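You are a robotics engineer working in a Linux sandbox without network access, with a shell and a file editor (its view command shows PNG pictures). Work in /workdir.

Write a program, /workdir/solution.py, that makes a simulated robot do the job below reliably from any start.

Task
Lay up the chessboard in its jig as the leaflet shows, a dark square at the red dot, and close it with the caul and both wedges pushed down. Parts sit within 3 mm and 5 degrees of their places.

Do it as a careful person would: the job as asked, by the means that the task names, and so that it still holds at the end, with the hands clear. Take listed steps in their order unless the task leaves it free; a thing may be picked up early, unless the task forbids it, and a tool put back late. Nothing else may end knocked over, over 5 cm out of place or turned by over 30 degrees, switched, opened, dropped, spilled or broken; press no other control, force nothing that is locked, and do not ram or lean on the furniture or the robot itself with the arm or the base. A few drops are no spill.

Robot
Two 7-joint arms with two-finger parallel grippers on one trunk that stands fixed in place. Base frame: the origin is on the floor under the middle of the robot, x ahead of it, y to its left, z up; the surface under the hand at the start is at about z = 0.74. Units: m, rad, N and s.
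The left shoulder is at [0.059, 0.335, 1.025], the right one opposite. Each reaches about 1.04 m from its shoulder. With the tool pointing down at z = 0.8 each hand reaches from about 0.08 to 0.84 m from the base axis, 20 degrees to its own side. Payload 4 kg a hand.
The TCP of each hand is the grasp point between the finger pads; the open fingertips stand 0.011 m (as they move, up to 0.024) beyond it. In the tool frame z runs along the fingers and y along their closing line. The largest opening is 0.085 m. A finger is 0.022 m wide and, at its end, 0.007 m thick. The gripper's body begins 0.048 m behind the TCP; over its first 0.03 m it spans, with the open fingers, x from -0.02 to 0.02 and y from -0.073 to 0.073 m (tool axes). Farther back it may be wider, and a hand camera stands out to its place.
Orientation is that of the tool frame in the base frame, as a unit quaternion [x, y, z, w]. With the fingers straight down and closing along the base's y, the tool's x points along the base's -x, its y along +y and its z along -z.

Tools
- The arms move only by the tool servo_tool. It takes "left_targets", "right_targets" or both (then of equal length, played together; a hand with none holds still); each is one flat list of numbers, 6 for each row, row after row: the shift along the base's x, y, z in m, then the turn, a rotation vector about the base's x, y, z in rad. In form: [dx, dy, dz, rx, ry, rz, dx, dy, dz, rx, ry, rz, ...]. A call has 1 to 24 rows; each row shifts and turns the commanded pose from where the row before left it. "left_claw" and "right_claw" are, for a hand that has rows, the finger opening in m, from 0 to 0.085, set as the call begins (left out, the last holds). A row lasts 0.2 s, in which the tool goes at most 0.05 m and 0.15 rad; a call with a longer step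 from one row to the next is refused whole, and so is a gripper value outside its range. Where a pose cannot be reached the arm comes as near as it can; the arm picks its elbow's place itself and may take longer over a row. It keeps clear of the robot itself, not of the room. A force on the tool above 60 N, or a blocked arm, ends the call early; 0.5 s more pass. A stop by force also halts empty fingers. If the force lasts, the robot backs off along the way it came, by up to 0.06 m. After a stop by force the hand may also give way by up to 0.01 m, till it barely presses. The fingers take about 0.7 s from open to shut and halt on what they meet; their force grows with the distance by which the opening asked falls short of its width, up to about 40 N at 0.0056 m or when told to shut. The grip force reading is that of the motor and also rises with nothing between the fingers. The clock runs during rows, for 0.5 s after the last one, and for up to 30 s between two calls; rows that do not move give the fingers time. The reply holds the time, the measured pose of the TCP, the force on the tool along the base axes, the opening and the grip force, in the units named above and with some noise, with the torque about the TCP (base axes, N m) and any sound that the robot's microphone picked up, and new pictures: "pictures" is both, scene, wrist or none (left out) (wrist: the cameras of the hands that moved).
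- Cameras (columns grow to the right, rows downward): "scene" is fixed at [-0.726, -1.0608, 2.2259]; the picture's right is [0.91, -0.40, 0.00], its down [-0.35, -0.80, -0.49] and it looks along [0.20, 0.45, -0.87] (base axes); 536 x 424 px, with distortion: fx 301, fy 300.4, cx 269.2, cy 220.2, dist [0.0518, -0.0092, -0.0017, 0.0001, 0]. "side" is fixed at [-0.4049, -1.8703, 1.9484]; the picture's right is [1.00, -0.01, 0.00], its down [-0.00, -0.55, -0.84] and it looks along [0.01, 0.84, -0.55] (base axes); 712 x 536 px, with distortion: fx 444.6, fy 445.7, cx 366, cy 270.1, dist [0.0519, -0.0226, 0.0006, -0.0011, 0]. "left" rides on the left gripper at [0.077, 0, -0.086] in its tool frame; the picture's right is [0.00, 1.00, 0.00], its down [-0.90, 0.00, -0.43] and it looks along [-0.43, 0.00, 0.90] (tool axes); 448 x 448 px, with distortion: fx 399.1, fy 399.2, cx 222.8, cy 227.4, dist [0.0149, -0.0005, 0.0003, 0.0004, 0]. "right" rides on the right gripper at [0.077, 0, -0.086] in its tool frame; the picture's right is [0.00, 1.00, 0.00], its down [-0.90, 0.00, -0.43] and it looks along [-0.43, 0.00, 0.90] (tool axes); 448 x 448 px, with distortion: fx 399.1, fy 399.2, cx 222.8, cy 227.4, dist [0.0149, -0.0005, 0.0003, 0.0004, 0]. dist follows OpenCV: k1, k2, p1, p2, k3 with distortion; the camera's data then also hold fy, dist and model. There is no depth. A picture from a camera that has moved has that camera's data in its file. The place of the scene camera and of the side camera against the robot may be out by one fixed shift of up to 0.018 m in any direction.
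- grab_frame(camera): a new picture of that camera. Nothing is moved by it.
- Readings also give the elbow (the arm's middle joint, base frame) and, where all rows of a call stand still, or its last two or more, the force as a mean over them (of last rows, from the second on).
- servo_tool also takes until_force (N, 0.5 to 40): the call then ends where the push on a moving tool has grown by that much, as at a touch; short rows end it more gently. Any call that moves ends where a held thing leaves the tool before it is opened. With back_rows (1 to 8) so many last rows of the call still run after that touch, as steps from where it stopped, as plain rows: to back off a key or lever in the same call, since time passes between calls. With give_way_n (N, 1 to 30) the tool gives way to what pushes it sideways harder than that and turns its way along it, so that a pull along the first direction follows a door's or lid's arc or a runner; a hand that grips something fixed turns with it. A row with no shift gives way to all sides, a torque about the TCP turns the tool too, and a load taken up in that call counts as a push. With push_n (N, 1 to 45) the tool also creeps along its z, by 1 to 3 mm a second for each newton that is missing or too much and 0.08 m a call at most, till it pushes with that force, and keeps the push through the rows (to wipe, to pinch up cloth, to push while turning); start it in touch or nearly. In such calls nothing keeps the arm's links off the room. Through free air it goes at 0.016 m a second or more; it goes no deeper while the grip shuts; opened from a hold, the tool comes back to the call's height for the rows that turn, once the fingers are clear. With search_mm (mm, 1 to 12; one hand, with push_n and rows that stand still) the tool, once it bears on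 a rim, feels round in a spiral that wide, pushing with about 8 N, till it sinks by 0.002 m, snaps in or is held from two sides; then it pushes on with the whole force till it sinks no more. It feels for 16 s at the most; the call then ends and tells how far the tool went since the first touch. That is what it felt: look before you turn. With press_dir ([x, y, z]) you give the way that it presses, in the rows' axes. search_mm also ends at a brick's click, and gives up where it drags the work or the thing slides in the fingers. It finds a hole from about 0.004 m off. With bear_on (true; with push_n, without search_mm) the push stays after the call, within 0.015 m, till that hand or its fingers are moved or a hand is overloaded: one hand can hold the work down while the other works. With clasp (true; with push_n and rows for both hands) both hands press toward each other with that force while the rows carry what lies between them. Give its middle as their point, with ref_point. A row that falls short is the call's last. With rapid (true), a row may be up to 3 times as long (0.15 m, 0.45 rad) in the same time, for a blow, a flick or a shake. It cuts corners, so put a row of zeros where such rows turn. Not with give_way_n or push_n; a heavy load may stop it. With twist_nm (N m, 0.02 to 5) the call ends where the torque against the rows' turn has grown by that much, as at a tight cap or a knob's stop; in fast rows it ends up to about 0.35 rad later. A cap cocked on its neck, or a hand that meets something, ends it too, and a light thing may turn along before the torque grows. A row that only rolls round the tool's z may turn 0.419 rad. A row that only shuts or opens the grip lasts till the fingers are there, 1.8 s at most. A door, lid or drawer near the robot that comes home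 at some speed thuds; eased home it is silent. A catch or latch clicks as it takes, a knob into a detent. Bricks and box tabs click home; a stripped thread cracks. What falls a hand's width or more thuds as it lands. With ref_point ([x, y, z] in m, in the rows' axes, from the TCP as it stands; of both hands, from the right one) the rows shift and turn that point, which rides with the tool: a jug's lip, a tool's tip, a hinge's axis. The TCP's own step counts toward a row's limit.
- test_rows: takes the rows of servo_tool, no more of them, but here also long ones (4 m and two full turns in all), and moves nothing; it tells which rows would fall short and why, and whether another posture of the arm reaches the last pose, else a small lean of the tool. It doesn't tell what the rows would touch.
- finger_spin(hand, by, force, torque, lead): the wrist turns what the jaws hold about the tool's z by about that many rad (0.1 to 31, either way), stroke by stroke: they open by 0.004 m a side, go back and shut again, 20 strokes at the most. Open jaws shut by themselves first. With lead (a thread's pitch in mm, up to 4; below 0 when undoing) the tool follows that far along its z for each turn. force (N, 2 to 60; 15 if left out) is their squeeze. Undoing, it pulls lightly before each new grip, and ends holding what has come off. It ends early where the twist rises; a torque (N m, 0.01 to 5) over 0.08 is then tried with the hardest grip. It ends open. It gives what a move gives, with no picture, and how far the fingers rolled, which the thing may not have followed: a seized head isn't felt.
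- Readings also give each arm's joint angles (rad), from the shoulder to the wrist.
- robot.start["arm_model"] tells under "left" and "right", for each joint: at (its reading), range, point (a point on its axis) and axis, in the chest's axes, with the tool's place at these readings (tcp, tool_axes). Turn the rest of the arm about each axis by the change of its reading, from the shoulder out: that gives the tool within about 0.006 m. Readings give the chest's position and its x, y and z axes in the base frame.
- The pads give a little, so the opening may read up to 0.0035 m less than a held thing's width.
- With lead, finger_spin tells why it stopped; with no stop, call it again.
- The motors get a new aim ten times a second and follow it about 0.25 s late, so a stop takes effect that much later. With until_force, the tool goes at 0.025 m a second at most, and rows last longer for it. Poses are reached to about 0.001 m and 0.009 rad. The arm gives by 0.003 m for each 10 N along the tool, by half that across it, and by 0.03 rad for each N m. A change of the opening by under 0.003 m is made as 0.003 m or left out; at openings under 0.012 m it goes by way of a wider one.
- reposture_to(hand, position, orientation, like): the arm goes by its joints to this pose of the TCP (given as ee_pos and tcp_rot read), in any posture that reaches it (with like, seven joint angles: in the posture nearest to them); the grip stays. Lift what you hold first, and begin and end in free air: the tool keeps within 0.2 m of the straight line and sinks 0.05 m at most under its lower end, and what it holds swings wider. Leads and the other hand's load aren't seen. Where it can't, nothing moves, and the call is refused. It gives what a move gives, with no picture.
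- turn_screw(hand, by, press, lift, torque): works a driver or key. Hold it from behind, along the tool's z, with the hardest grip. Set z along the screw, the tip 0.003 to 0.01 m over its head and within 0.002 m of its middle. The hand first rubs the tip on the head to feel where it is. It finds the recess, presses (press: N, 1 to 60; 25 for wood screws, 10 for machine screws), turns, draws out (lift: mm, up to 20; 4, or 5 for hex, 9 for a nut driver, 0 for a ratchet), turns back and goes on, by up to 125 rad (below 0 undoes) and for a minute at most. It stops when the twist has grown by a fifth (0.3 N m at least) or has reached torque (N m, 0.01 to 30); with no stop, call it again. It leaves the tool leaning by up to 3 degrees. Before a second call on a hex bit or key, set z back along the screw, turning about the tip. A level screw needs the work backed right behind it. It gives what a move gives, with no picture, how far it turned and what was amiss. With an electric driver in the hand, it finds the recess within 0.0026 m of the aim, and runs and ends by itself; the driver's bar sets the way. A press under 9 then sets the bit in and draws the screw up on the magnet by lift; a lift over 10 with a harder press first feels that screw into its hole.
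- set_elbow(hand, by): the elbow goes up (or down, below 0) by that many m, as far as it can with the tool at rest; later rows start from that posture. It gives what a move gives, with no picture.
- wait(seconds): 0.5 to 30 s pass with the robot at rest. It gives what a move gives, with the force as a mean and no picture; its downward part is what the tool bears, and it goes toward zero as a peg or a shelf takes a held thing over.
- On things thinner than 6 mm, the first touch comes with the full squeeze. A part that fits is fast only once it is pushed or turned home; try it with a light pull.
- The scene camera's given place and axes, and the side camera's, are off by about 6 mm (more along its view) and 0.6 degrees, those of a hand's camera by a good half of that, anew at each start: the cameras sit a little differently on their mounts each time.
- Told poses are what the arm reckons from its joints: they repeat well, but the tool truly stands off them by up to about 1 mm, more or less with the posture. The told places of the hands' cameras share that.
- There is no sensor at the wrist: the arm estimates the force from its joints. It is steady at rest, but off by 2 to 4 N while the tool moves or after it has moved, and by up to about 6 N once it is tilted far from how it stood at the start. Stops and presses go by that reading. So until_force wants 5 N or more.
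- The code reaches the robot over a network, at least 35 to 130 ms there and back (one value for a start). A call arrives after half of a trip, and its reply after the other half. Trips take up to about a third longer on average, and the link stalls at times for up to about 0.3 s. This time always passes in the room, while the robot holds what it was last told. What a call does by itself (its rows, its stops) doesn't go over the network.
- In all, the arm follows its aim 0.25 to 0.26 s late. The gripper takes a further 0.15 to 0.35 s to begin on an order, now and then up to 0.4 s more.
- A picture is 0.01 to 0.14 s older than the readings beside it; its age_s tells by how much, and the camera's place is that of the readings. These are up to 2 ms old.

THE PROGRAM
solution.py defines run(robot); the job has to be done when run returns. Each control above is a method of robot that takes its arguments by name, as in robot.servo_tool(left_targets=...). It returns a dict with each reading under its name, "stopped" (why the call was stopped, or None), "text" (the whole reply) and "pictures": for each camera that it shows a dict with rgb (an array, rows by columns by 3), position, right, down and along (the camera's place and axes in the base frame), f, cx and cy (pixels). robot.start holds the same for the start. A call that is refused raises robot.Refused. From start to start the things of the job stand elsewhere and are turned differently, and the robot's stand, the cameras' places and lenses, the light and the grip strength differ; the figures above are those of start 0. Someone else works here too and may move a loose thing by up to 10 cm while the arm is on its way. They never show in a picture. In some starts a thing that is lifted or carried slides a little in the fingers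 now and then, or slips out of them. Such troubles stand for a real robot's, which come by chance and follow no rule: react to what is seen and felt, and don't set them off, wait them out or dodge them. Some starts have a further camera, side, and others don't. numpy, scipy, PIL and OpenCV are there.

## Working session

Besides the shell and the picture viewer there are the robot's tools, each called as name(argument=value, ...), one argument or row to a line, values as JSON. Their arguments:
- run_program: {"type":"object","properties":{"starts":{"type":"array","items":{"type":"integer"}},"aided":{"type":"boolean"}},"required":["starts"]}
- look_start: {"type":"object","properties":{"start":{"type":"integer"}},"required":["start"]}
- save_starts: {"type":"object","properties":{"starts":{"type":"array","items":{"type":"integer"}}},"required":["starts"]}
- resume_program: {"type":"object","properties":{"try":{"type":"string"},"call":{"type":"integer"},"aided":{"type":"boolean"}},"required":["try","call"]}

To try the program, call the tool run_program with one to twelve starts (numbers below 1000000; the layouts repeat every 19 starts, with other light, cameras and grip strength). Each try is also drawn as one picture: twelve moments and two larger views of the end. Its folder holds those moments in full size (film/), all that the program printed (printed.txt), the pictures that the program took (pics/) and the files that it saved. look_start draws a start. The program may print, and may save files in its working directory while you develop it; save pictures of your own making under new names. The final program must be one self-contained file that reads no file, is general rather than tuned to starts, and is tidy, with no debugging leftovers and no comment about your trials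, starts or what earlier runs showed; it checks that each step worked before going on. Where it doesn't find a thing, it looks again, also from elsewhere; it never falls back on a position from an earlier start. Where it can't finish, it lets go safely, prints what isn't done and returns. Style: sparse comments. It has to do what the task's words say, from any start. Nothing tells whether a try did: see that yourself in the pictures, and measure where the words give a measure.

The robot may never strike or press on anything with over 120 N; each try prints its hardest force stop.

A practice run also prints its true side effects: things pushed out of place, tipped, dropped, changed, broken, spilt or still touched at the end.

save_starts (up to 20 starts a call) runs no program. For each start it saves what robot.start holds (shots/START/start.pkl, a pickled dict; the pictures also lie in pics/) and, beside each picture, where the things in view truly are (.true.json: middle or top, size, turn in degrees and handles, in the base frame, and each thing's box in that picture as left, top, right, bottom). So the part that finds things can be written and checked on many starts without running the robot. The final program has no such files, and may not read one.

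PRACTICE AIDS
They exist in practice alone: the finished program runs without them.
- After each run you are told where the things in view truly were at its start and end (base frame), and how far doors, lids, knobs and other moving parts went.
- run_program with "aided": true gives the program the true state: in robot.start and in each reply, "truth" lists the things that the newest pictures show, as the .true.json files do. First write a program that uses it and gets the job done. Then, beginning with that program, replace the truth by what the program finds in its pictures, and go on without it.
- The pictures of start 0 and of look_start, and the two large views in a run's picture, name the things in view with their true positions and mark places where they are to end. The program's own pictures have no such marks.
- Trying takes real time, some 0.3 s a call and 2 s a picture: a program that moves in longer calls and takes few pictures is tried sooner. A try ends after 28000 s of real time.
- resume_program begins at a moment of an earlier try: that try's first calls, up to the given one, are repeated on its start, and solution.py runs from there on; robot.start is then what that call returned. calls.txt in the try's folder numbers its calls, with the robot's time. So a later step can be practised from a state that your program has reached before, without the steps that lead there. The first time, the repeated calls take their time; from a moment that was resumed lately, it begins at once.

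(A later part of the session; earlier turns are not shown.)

View /workdir/view/m0.png

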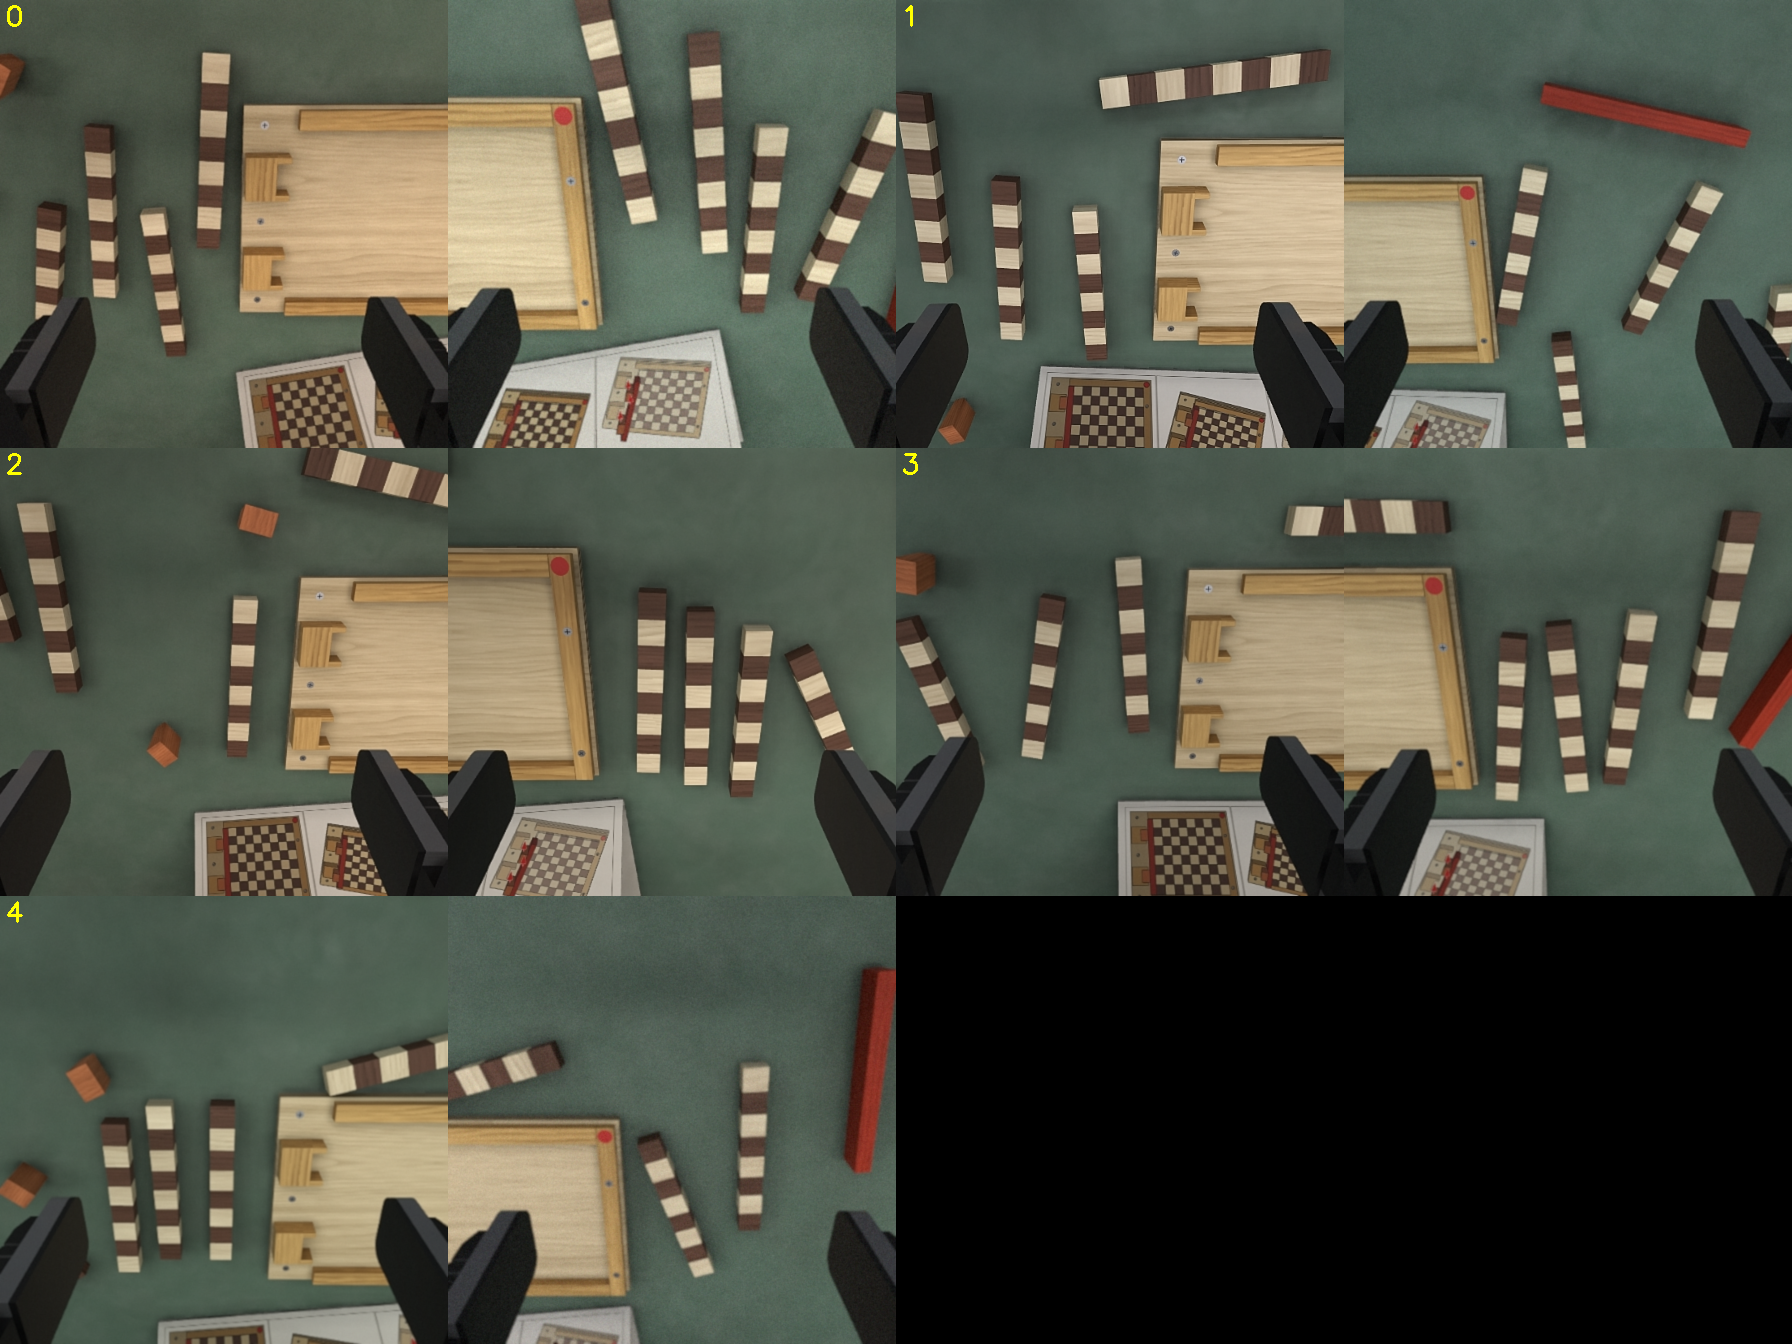

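View /workdir/view/m1.png

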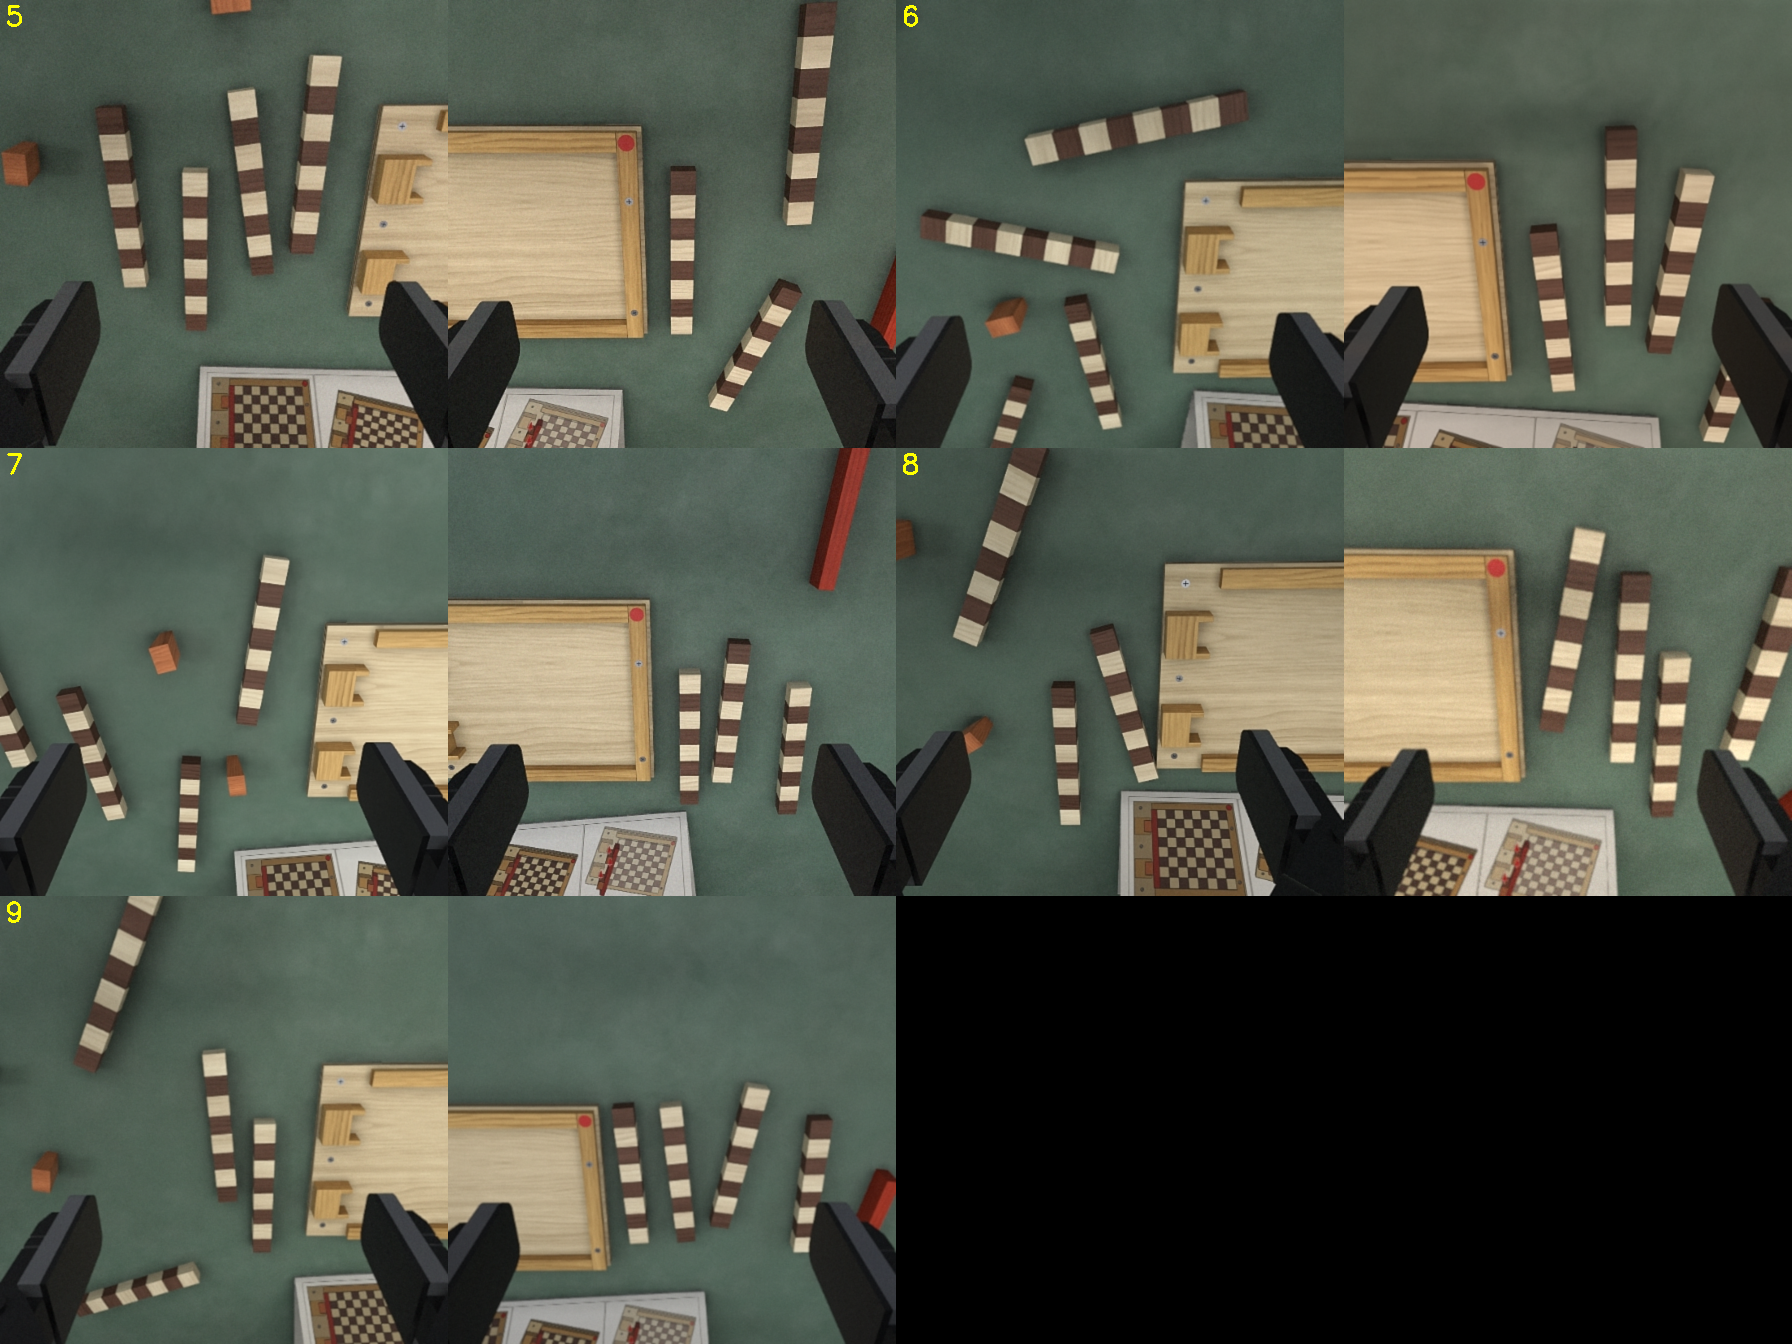

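View /workdir/view/m2.png

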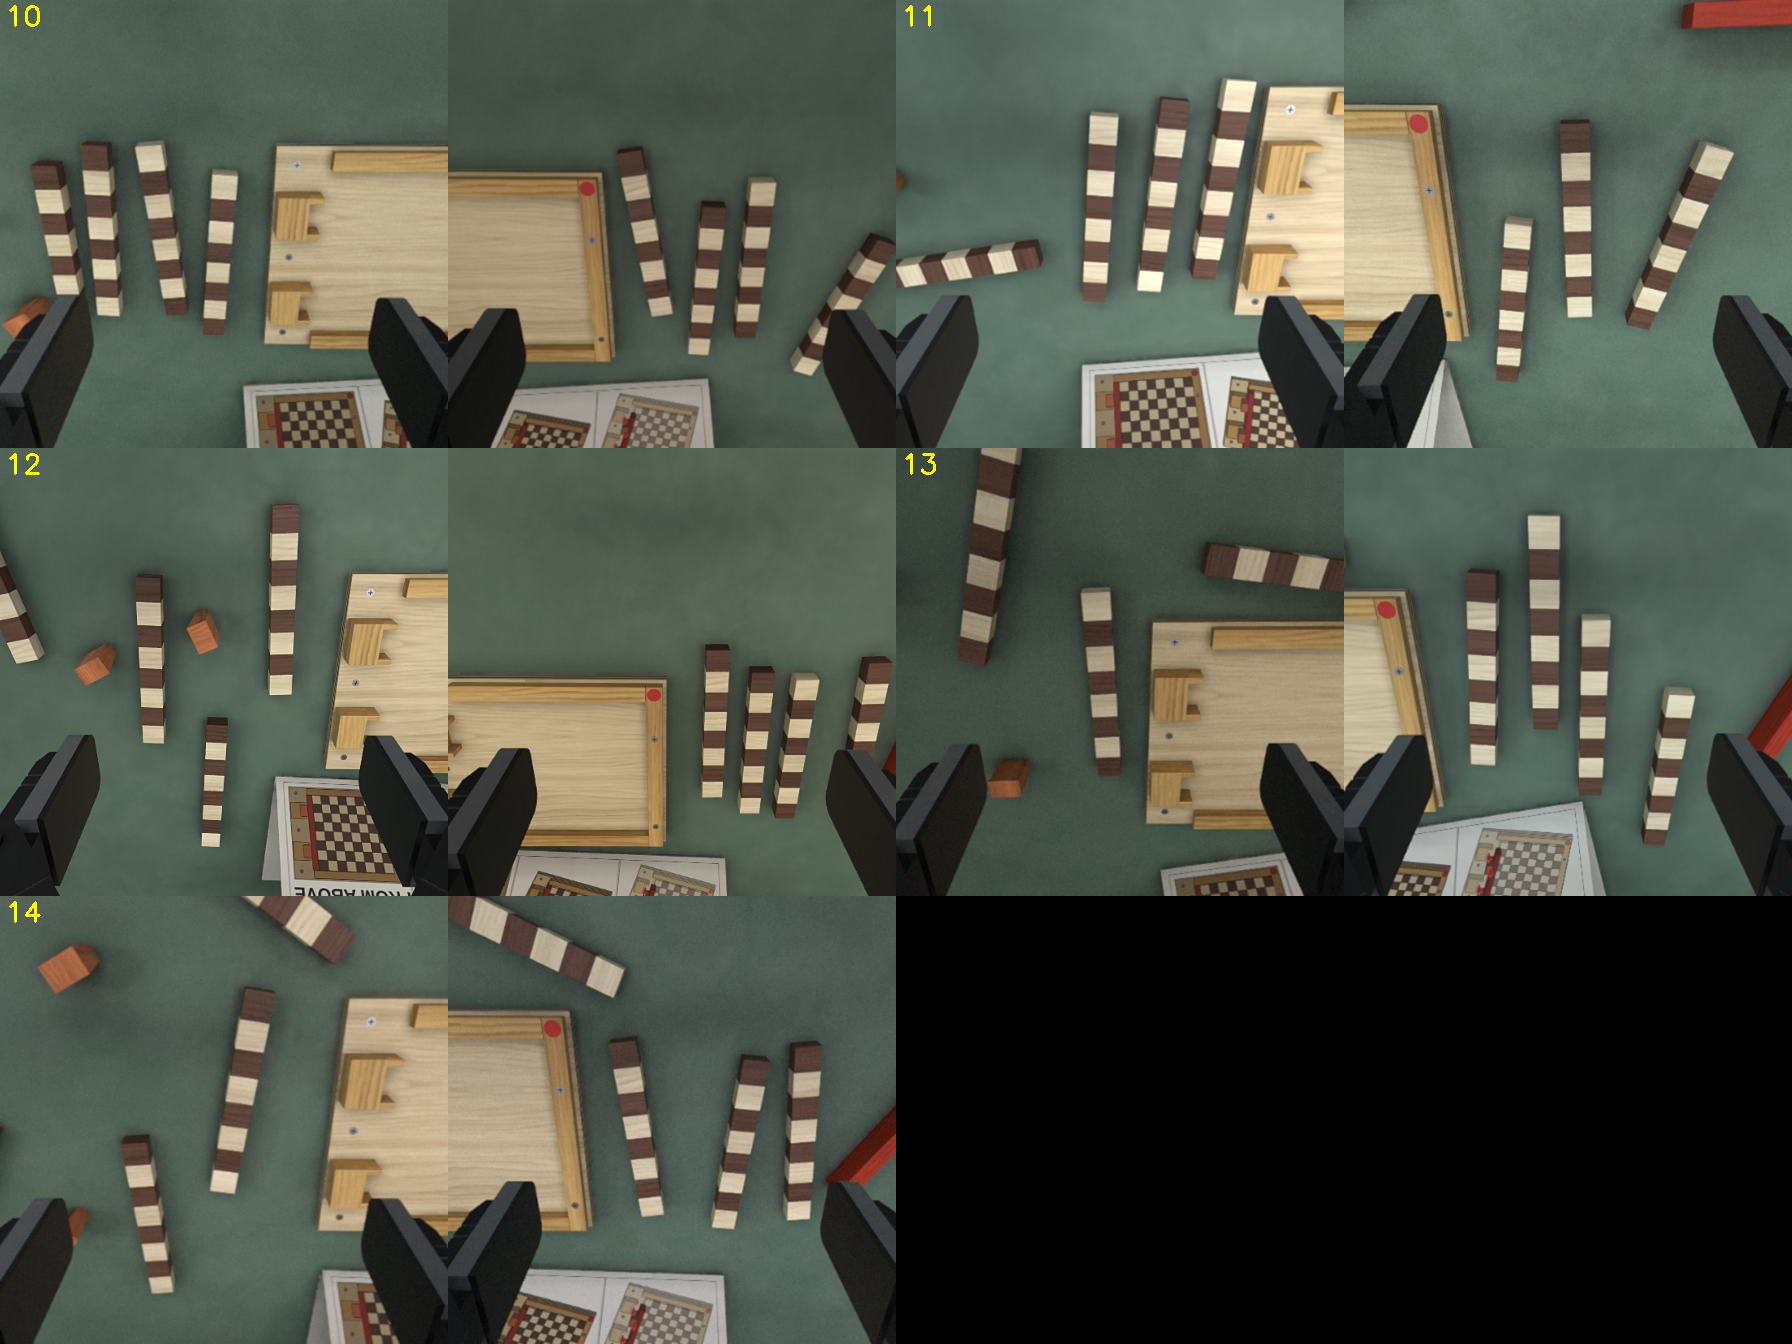

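View /workdir/view/m3.png

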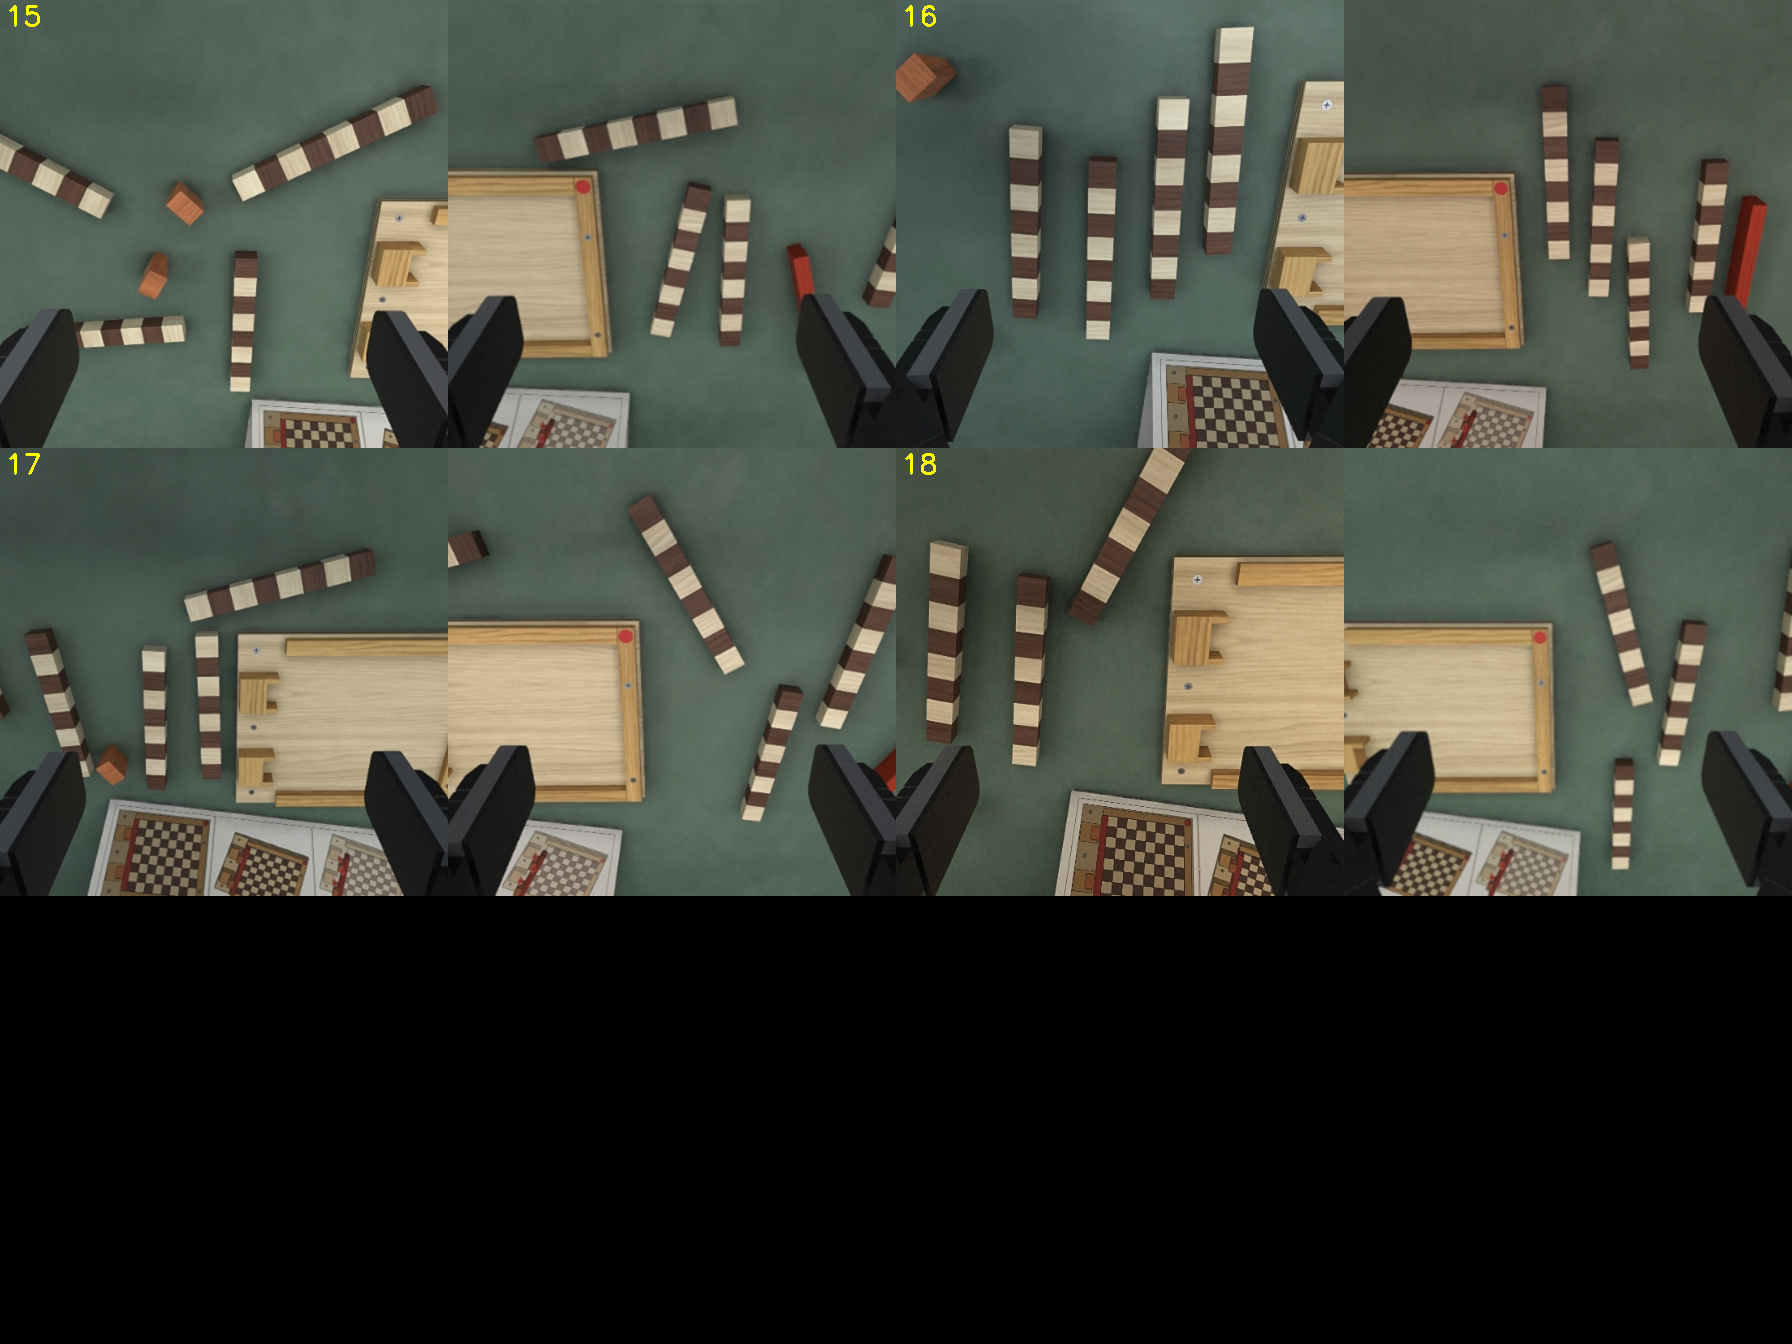

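```bash
cd /workdir; cat > dev/base.py <<'E'
import numpy as np, cv2, pickle
from PIL import Image
from scipy.spatial.transform import Rotation as Rot

DOWN = Rot.from_quat([0, 1, 0, 0])
def ori(yaw=0, pitch=0, roll=0):
    return Rot.from_euler('z', yaw, degrees=True) * Rot.from_euler('y', -pitch, degrees=True) * Rot.from_euler('x', roll, degrees=True) * DOWN

class Bot:
    def __init__(s, robot):
        s.r = robot; s.last = robot.start
        s.p = {h: np.array(robot.start[h + '_ee_pos']) for h in ('left', 'right')}
        s.q = {h: Rot.from_quat(robot.start[h + '_tcp_rot']) for h in ('left', 'right')}
        s.n = 0; s.log = []
    def go(s, h, p, q=None, claw=None, step=0.04, rstep=0.13, hold=1, pic=None, **kw):
        q = s.q[h] if q is None else q
        p = np.array(p, float)
        d = p - s.p[h]; rv = (q * s.q[h].inv()).as_rotvec()
        n = max(1, int(np.ceil(max(np.linalg.norm(d) / step, np.linalg.norm(rv) / rstep))))
        rows = [list(d / n) + list(rv / n)] * n + [[0] * 6] * hold
        while rows:
            part, rows = rows[:24], rows[24:]
            a = {h + '_targets': [float(x) for r in part for x in r]}
            if claw is not None: a[h + '_claw'] = claw
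            if pic and not rows: a['pictures'] = 'wrist'
            s.last = s.r.servo_tool(**a, **kw)
        s.p[h] = p; s.q[h] = q
        L = s.last
        print(h, 'aim', p.round(4), 'at', L[h + '_ee_pos'], 'F', L[h + '_contact_force'], 'w', L[h + '_width'], L[h+'_finger_force'], 'stop', L['stopped'], 'j', L[h + '_joint angles'])
        if pic:
            s.log.append((pic, h, {k: v for k, v in L.items()}))
            Image.fromarray(L['pictures'][h]['rgb']).save(f'my_{pic}.png')
        return L
    def dump(s):
        pickle.dump(s.log, open('log.pkl', 'wb'))
E
cat dev/base.py > solution.py; cat >> solution.py <<'E'

def run(robot):
    b = Bot(robot)
    print([m for m in dir(robot) if not m.startswith('_')])
    b.go('right', [0.45, -0.35, 1.05])
    L = b.go('left', [0.56, 0.03, 1.08], ori(0, 35), pic='leaf0')
    print(L['text'])
    b.go('left', [0.68, 0.10, 1.06], ori(0, 35), pic='leaf1')
    b.go('left', [0.70, -0.05, 1.06], ori(0, 35), pic='leaf2')
    b.go('left', [0.68, 0.10, 0.96], ori(0, 35), pic='leaf3')
    b.go('left', [0.70, -0.05, 0.96], ori(0, 35), pic='leaf4')
    b.go('left', [0.55, -0.02, 1.00], ori(0, 0), pic='jig0')
    b.go('left', [0.58, 0.05, 0.86], ori(0, 0), pic='jig1')
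    b.go('left', [0.45, 0.3, 1.05], ori(0, 0))
    b.go('right', [0.58, -0.12, 0.86], ori(0, 0), pic='jig2')
    b.go('right', [0.66, -0.12, 0.84], ori(0, 0), pic='jig3')
    b.go('right', [0.62, -0.10, 0.86], ori(-90, 0), pic='jig4')
    b.go('right', [0.58, -0.12, 0.83], ori(-90, 0), pic='jig5')
    b.go('right', [0.58, -0.12, 0.86], ori(0, 0))
    b.go('right', [0.62, -0.12, 0.86], ori(90, 0), pic='jig6')
    b.go('right', [0.46, -0.38, 0.9], ori(0, 0))
    b.go('right', [0.46, -0.38, 0.83], ori(56, 0), pic='w0')
    b.go('right', [0.46, -0.38, 0.83], ori(-34, 0), pic='w1')
    b.go('right', [0.44, -0.38, 0.83], ori(-34, 25), pic='w2')
    b.go('right', [0.44, -0.40, 0.83], ori(56, 25), pic='w3')
    b.go('right', [0.45, -0.35, 1.05], ori(0, 0))
    b.dump()
E
```

```text
(no output)
```

run_program(
  starts=[0],
  aided=true,
)

```text
start 0: the program ran to its end; ended at 50 s after 21 calls; force stops 0; side effects: none; picture: runs/002_start0/film.png
truly, at the start (base frame, m): checkered strip middle [0.503, 0.142, 0.749], turned -80.0 degrees; checkered strip middle [0.535, 0.218, 0.749], turned -85.0 degrees; checkered strip middle [0.606, 0.27, 0.749], turned 90.0 degrees; checkered strip middle [0.594, 0.348, 0.749], turned 77.0 degrees; checkered strip middle [0.539, -0.201, 0.749], turned 87.0 degrees; checkered strip middle [0.69, -0.255, 0.749], turned 95.0 degrees; checkered strip middle [0.601, -0.316, 0.749], turned -95.0 degrees; checkered strip middle [0.682, -0.387, 0.749], turned -102.0 degrees; red caul middle [0.648, 0.428, 0.755], turned -89.0 degrees; cherry wedge middle [0.461, -0.381, 0.761], turned 56.0 degrees; cherry wedge middle [0.581, -0.467, 0.761], turned -117.0 degrees; leaflet middle [0.874, 0.053, 0.873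], turned -78.0 degrees
truly, at the end (base frame, m): checkered strip middle [0.503, 0.142, 0.749], turned -80.0 degrees; checkered strip middle [0.535, 0.218, 0.749], turned -85.0 degrees; checkered strip middle [0.606, 0.27, 0.749], turned 90.0 degrees; checkered strip middle [0.594, 0.348, 0.749], turned 77.0 degrees; checkered strip middle [0.539, -0.201, 0.749], turned 87.0 degrees; checkered strip middle [0.69, -0.255, 0.749], turned 95.0 degrees; checkered strip middle [0.601, -0.316, 0.749], turned -95.0 degrees; checkered strip middle [0.682, -0.387, 0.749], turned -102.0 degrees; red caul middle [0.648, 0.428, 0.755], turned -89.0 degrees; cherry wedge middle [0.461, -0.381, 0.761], turned 56.0 degrees; cherry wedge middle [0.581, -0.467, 0.761], turned -117.0 degrees; pointed oak bar middle [0.545, 0.549, 0.749], turned 1.0 degrees; pointed oak bar middle [0.545, 0.596, 0.749], turned 5.0 degrees; pointed oak bar middle [0.66, 0.549, 0.749], turned 3.0 degrees
 j [0.19, 0.63, -0.469, 1.529, 0.963, 0.686, 1.967]
left aim [ 0.7  -0.05  0.96] at [0.6997, -0.0505, 0.9599] F [-0.5, -0.3, 0.6] w 0.0853 0.1 stop None j [0.482, 0.848, -0.457, 1.096, 0.941, 0.951, 1.963]
left aim [ 0.55 -0.02  1.  ] at [0.5502, -0.021, 1.0004] F [0.3, 0.1, 0.1] w 0.0853 0.2 stop None j [0.361, 0.846, -0.716, 0.864, 0.513, 1.569, 2.258]
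left aim [0.58 0.05 0.86] at [0.5797, 0.0498, 0.8597] F [-0.7, -1.1, 0.2] w 0.0853 0.0 stop None j [0.182, 0.932, -0.681, 1.19, 0.571, 1.204, 2.283]
left aim [0.45 0.3  1.05] at [0.4497, 0.2998, 1.0505] F [0.5, 0.2, -0.3] w 0.0853 0.2 stop None j [-0.606, 0.326, -0.922, 1.59, 0.264, 1.356, 2.794]
right aim [ 0.58 -0.12  0.86] at [0.5797, -0.1194, 0.8601] F [-1.8, -1.8, -0.2] w 0.0853 0.1 stop None j [0.045, 0.867, -0.667, 1.325, 0.55, 1.134, 2.37]
right aim [ 0.66 -0.12  0.84] at [0.6599, -0.1201, 0.8397] F [-2.6, -0.2, 0.7] w 0.0853 0.0 stop None j [0.093, 1.045, -0.637, 0.977, 0.571, 1.271, 2.505]
right aim [ 0.62 -0.1   0.86] at [0.6193, -0.1001, 0.8597] F [1.0, -1.6, 0.6] w 0.0853 0.1 stop None j [0.246, 0.887, -0.307, 1.127, 0.26, 1.166, 1.023]
right aim [ 0.58 -0.12  0.83] at [0.579, -0.1208, 0.8295] F [0.1, 1.2, -1.0] w 0.0853 0.0 stop None j [0.215, 0.827, -0.307, 1.368, 0.271, 0.988, 0.995]
right aim [ 0.58 -0.12  0.86] at [0.5798, -0.1206, 0.8592] F [-0.4, 0.9, -0.7] w 0.0853 0.1 stop None j [0.024, 0.878, -0.707, 1.33, 0.583, 1.14, 2.349]
right aim [ 0.62 -0.12  0.86] at [0.6061, -0.1201, 0.8592] F [-0.2, -0.1, 0.9] w 0.0853 0.0 stop None j [-0.103, 1.489, -1.876, 1.208, 1.602, 1.887, 3.065]
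right aim [ 0.46 -0.38  0.9 ] at [0.4454, -0.38, 0.9] F [0.8, 1.5, 0.0] w 0.0853 0.0 stop None j [-0.916, 1.229, -1.805, 1.894, 1.169, 1.67, 1.566]
right aim [ 0.46 -0.38  0.83] at [0.4458, -0.3804, 0.8292] F [0.2, -1.6, 2.4] w 0.0853 0.2 stop None j [-0.89, 1.408, -1.759, 1.979, 1.346, 1.681, 2.468]
right aim [ 0.46 -0.38  0.83] at [0.4461, -0.3806, 0.8293] F [-2.4, -1.3, 1.1] w 0.0853 0.0 stop None j [-0.915, 1.253, -1.602, 1.974, 1.262, 1.48, 0.969]
right aim [ 0.44 -0.38  0.83] at [0.4259, -0.3805, 0.8298] F [1.0, 0.0, -0.8] w 0.0853 0.0 stop None j [-0.791, 1.105, -1.52, 2.41, 1.644, 1.452, 0.368]
right aim [ 0.44 -0.4   0.83] at [0.4254, -0.3997, 0.8296] F [-2.2, -0.5, 0.0] w 0.0853 0.1 stop None j [-1.34, 1.478, -1.763, 2.157, 1.328, 1.244, 2.756]
right aim [ 0.45 -0.35  1.05] at [0.4356, -0.3488, 1.0494] F [-0.1, -1.3, 0.5] w 0.0853 0.1 stop None j [-0.965, 0.744, -1.714, 1.634, 0.737, 1.616, 1.852]
```

```bash
cd /workdir; ls runs/002_start0 runs/002_start0/*/; head -c 2500 runs/002_start0/printed.txt; cat runs/002_start0/calls.txt | head -30
cat > dev/tile.py <<'E'
import sys, numpy as np, cv2
out=sys.argv[1]; cols=int(sys.argv[2]); sc=float(sys.argv[3]); rot=int(sys.argv[4]); fs=sys.argv[5:]
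ims=[]
for f in fs:
    im=cv2.imread(f)
    if rot: im=im[::-1,::-1].copy()
    im=cv2.resize(im,None,fx=sc,fy=sc,interpolation=cv2.INTER_CUBIC)
    cv2.putText(im,f.split('/')[-1][:-4],(4,16),0,0.5,(0,255,255),1)
    ims.append(im)
H=max(i.shape[0] for i in ims); W=max(i.shape[1] for i in ims)
ims=[np.pad(i,((0,H-i.shape[0]),(0,W-i.shape[1]),(0,0))) for i in ims]
while len(ims)%cols: ims.append(np.zeros_like(ims[0]))
cv2.imwrite(out,np.vstack([np.hstack(ims[i:i+cols]) for i in range(0,len(ims),cols)]))
E
python dev/tile.py view/a.png 3 1.4 1 runs/002_start0/my_leaf*.png
```

```text
runs/002_start0:
calls.txt
film
film.png
log.pkl
my_jig0.png
my_jig1.png
my_jig2.png
my_jig3.png
my_jig4.png
my_jig5.png
my_jig6.png
my_leaf0.png
my_leaf1.png
my_leaf2.png
my_leaf3.png
my_leaf4.png
my_w0.png
my_w1.png
my_w2.png
my_w3.png
pics
printed.txt
solution.py

runs/002_start0/film/:
00_0s.png
01_5s.png
02_11s.png
03_11s.png
04_17s.png
05_25s.png
06_33s.png
07_39s.png
08_44s.png
09_44s.png
10_50s.png
11_50s.png

runs/002_start0/pics/:
000_left.json
000_left.png
000_right.json
000_right.png
000_scene.json
000_scene.png
000_side.json
000_side.png
002_left.json
002_left.png
003_left.json
003_left.png
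005_left.json
005_left.png
006_left.json
006_left.png
007_left.json
007_left.png
009_left.json
009_left.png
010_left.json
010_left.png
013_right.json
013_right.png
014_right.json
014_right.png
015_right.json
015_right.png
017_right.json
017_right.png
019_right.json
019_right.png
022_right.json
022_right.png
024_right.json
024_right.png
025_right.json
025_right.png
027_right.json
027_right.png
['Refused', 'start']
right aim [ 0.45 -0.35  1.05] at [0.45, -0.3503, 1.05] F [1.0, 1.0, 0.2] w 0.0853 0.0 stop None j [-0.707, 0.312, -0.874, 1.593, 0.244, 1.349, 2.944]
left aim [0.56 0.03 1.08] at [0.5593, 0.0296, 1.08] F [0.2, 0.0, 0.5] w 0.0853 0.0 stop None j [0.328, 0.403, -0.616, 1.504, 0.824, 1.019, 1.93]
time_s: 3.5
left_ee_pos: [0.5593, 0.0296, 1.08]
left_tcp_rot: [-0.001, 0.954, 0.0, 0.301]
left_contact_force: [0.2, 0.0, 0.5]
left_ft_torque: [0.09, 0.41, -0.05]
left_width: 0.0853
left_finger_force: 0.0
left_joint angles: [0.328, 0.403, -0.616, 1.504, 0.824, 1.019, 1.93]
left_elbow: [0.2149, 0.2841, 1.413]
right_ee_pos: [0.4503, -0.3502, 1.0499]
right_tcp_rot: [0.001, 1.0, 0.0, 0.0]
right_contact_force: [-0.7, -0.9, -0.7]
right_ft_torque: [0.18, -0.04, 0.13]
right_width: 0.0853
right_finger_force: 0.1
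right_joint angles: [-0.705, 0.314, -0.873, 1.592, 0.246, 1.351, 2.943]
right_elbow: [0.1512, -0.4169, 1.426]
left joints allow a turn about the tool's z of: [1.222, -6.283]
chest position: [-0.0001, -0.0001, 1.0248]
chest axes: [[1.0, -0.0001, 0.0], [0.0001, 1.0, 0.0], [0.0, 0.0, 1.0]]
left aim [0.68 0.1  1.06] at [0.6806, 0.1001, 1.0594] F [-0.9, 0.2, 0.1] w 0.0853 0.1 stop None j [0.129, 0.557, -0.595, 1.339, 0.806, 0.92, 2.192]
left aim [ 0.7  -0.05  1.06] at [0.6998, -0.0506, 1.0598] F [-0.7, -0.7, 0.2] w 0.0853 0.0 stop None j [0.483, 0.798, -0.529, 0.878, 0.871, 1.171, 2.145]
left aim [0.68 0.1  0.96] at [0.6792, 0.1, 0.9601] F [-0.9, -1.8, 0.8] w 0.0853 0.1 stop None j [0.19, 0.63, -0.469, 1.529, 0.963, 0.686, 1.967]
left aim [ 0.7  -0.05  0.96] at [0.6997, -0.0505, 0.9599] F [-0.5, -0.3, 0.6] w 0.0853 0.1 stop None j [0.482, 0.848, -0.457, 1.096, 0.941, 0.951, 1.963]
left aim [ 0.55 -0.02  1.  ] at [0.5502, -0.021, 1.0004] F [0.3, 0.1, 0.1] w 0.0853 0.2 stop None j [0.361, 0.846, -0.716, 0.864, 0.513, 1.569, 2.258]
left aim [0.58 0.05 0.86] at [0.5797, 0.0498, 0.8597] F [-0.7, -1.1, 0.2] w 0.0853 0.0 stop None j [0.182, 0.932, -0.681, 1.19, 0.571, 1.204, 2.283]
left aim [0.45 0.3  1.05] at [0.4497, 0.2998, 1.0505] F [0.5, 0.2, -0.3] w 0.0853 0.2 stop None j [-0.606, 0.326, -0.922, 1.59, 0.264, 1.356, 2.794]
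right aim [ 0.58 -0.12  0.86] at [0.5797, -0.1194, 0.8601] F [-1.8, -1.8, -0.2] w 0.0853 0.1 stop None j [0.045, 0.867, -0.667, 1.325, 0.55, 1.134, 2.37]
right aim [ 0.66 -0.12  0.84] at [0.6599, -0.1201, 0.8397] F [-2.6, -0.2, 0.7] w 0.0853 0.0 stop None j [0.093, 1.045, -0.637, 0.977, 0.571, 1.271, 2.505]
right aim [ 0.62 -0.1   0.86]1 1.8 s servo_tool
2 3.5 s servo_tool
3 5.2 s servo_tool
4 7.1 s servo_tool
5 8.9 s servo_tool
6 10.8 s servo_tool
7 12.8 s servo_tool
8 14.5 s servo_tool
9 17.2 s servo_tool
10 19.8 s servo_tool
11 21.3 s servo_tool
12 24.8 s servo_tool
13 26.2 s servo_tool
14 29.7 s servo_tool
15 32.7 s servo_tool
16 36.2 s servo_tool
17 38.6 s servo_tool
18 42.1 s servo_tool
19 43.8 s servo_tool
20 47.4 s servo_tool
21 50.1 s servo_tool
```

View /workdir/view/a.png

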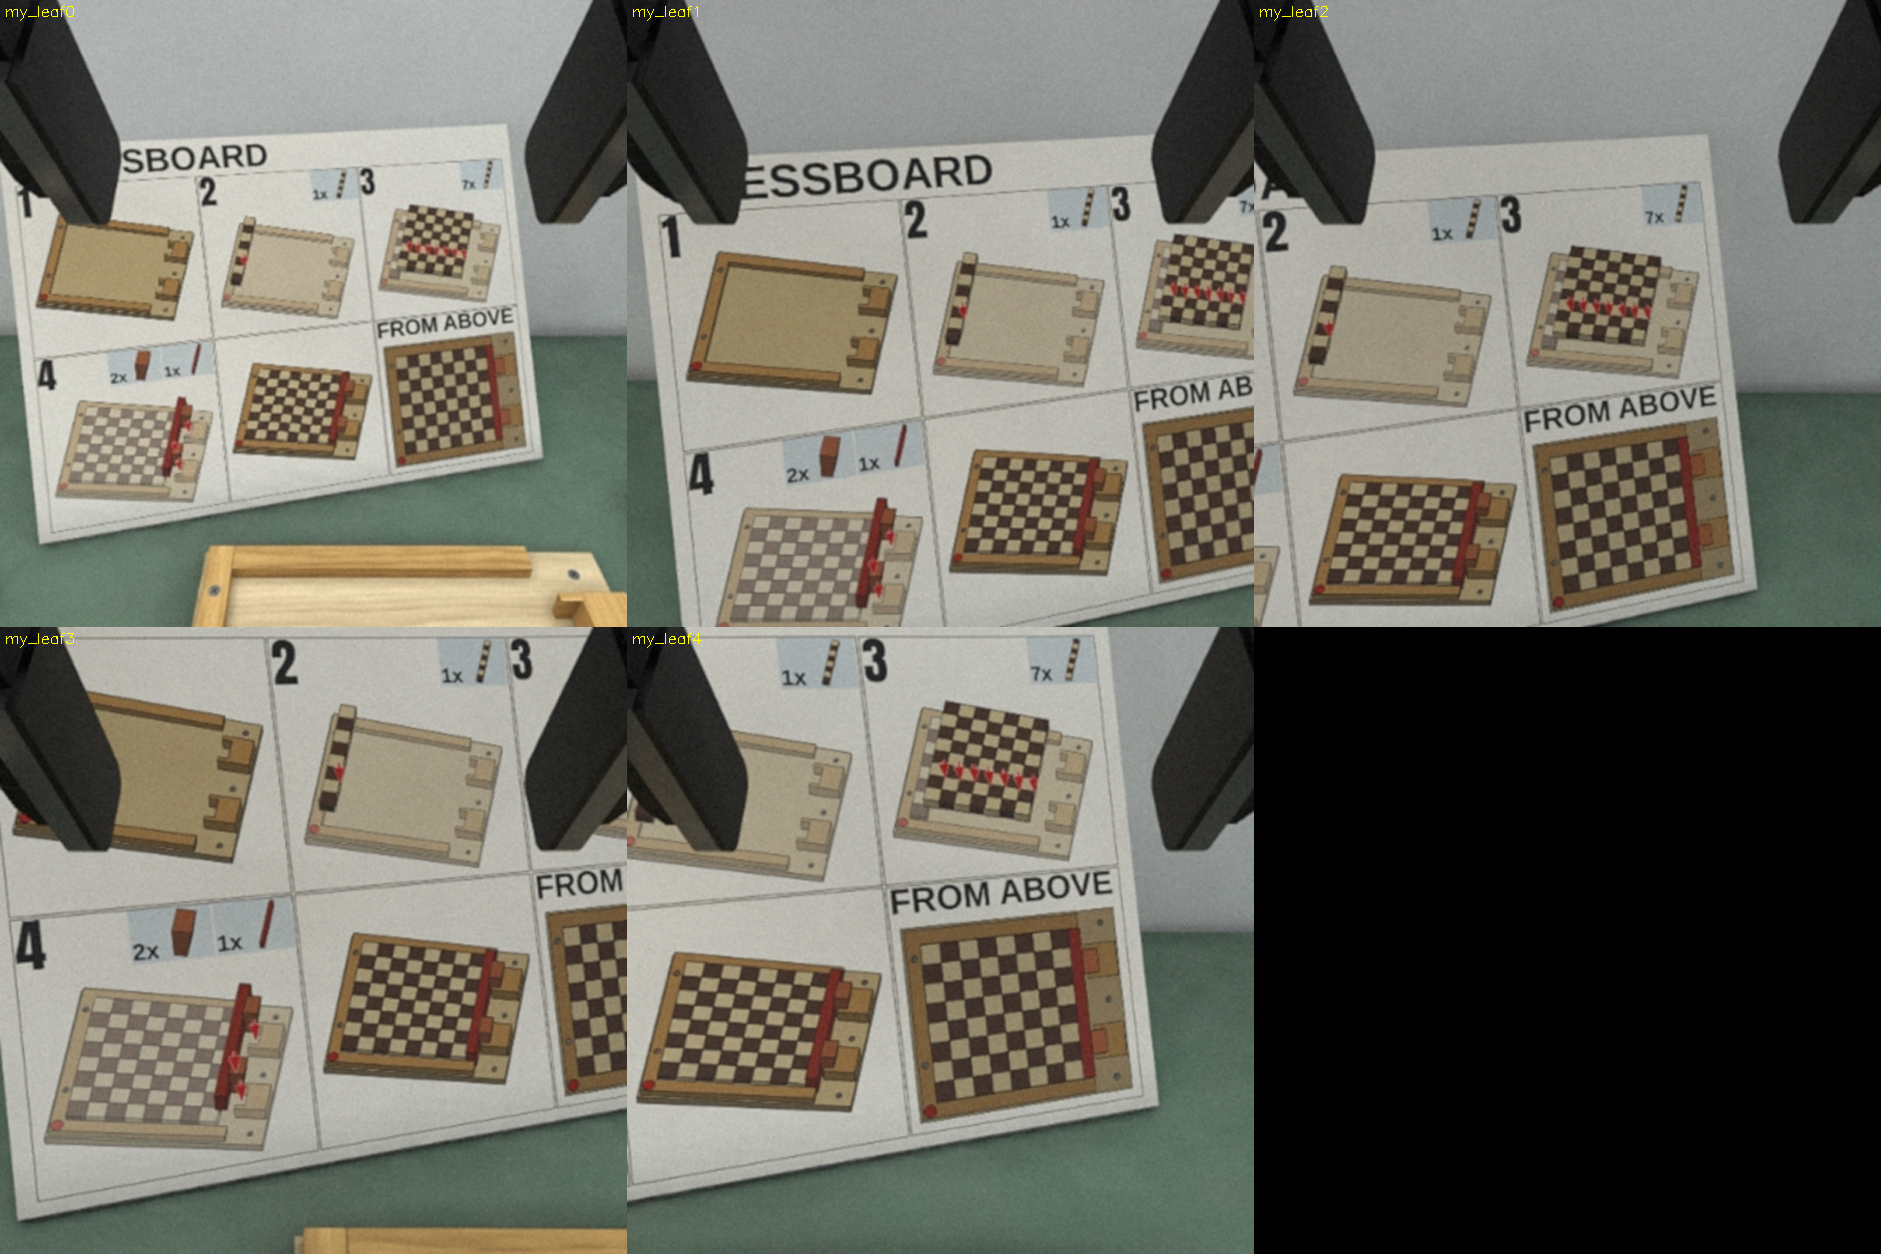

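```bash
cd /workdir; python dev/tile.py view/a.png 3 1.4 1 runs/002_start0/my_jig[0-5].png;  python dev/tile.py view/b.png 3 1.4 1 runs/002_start0/my_jig6.png runs/002_start0/my_w*.png
```

```text
(no output)
```

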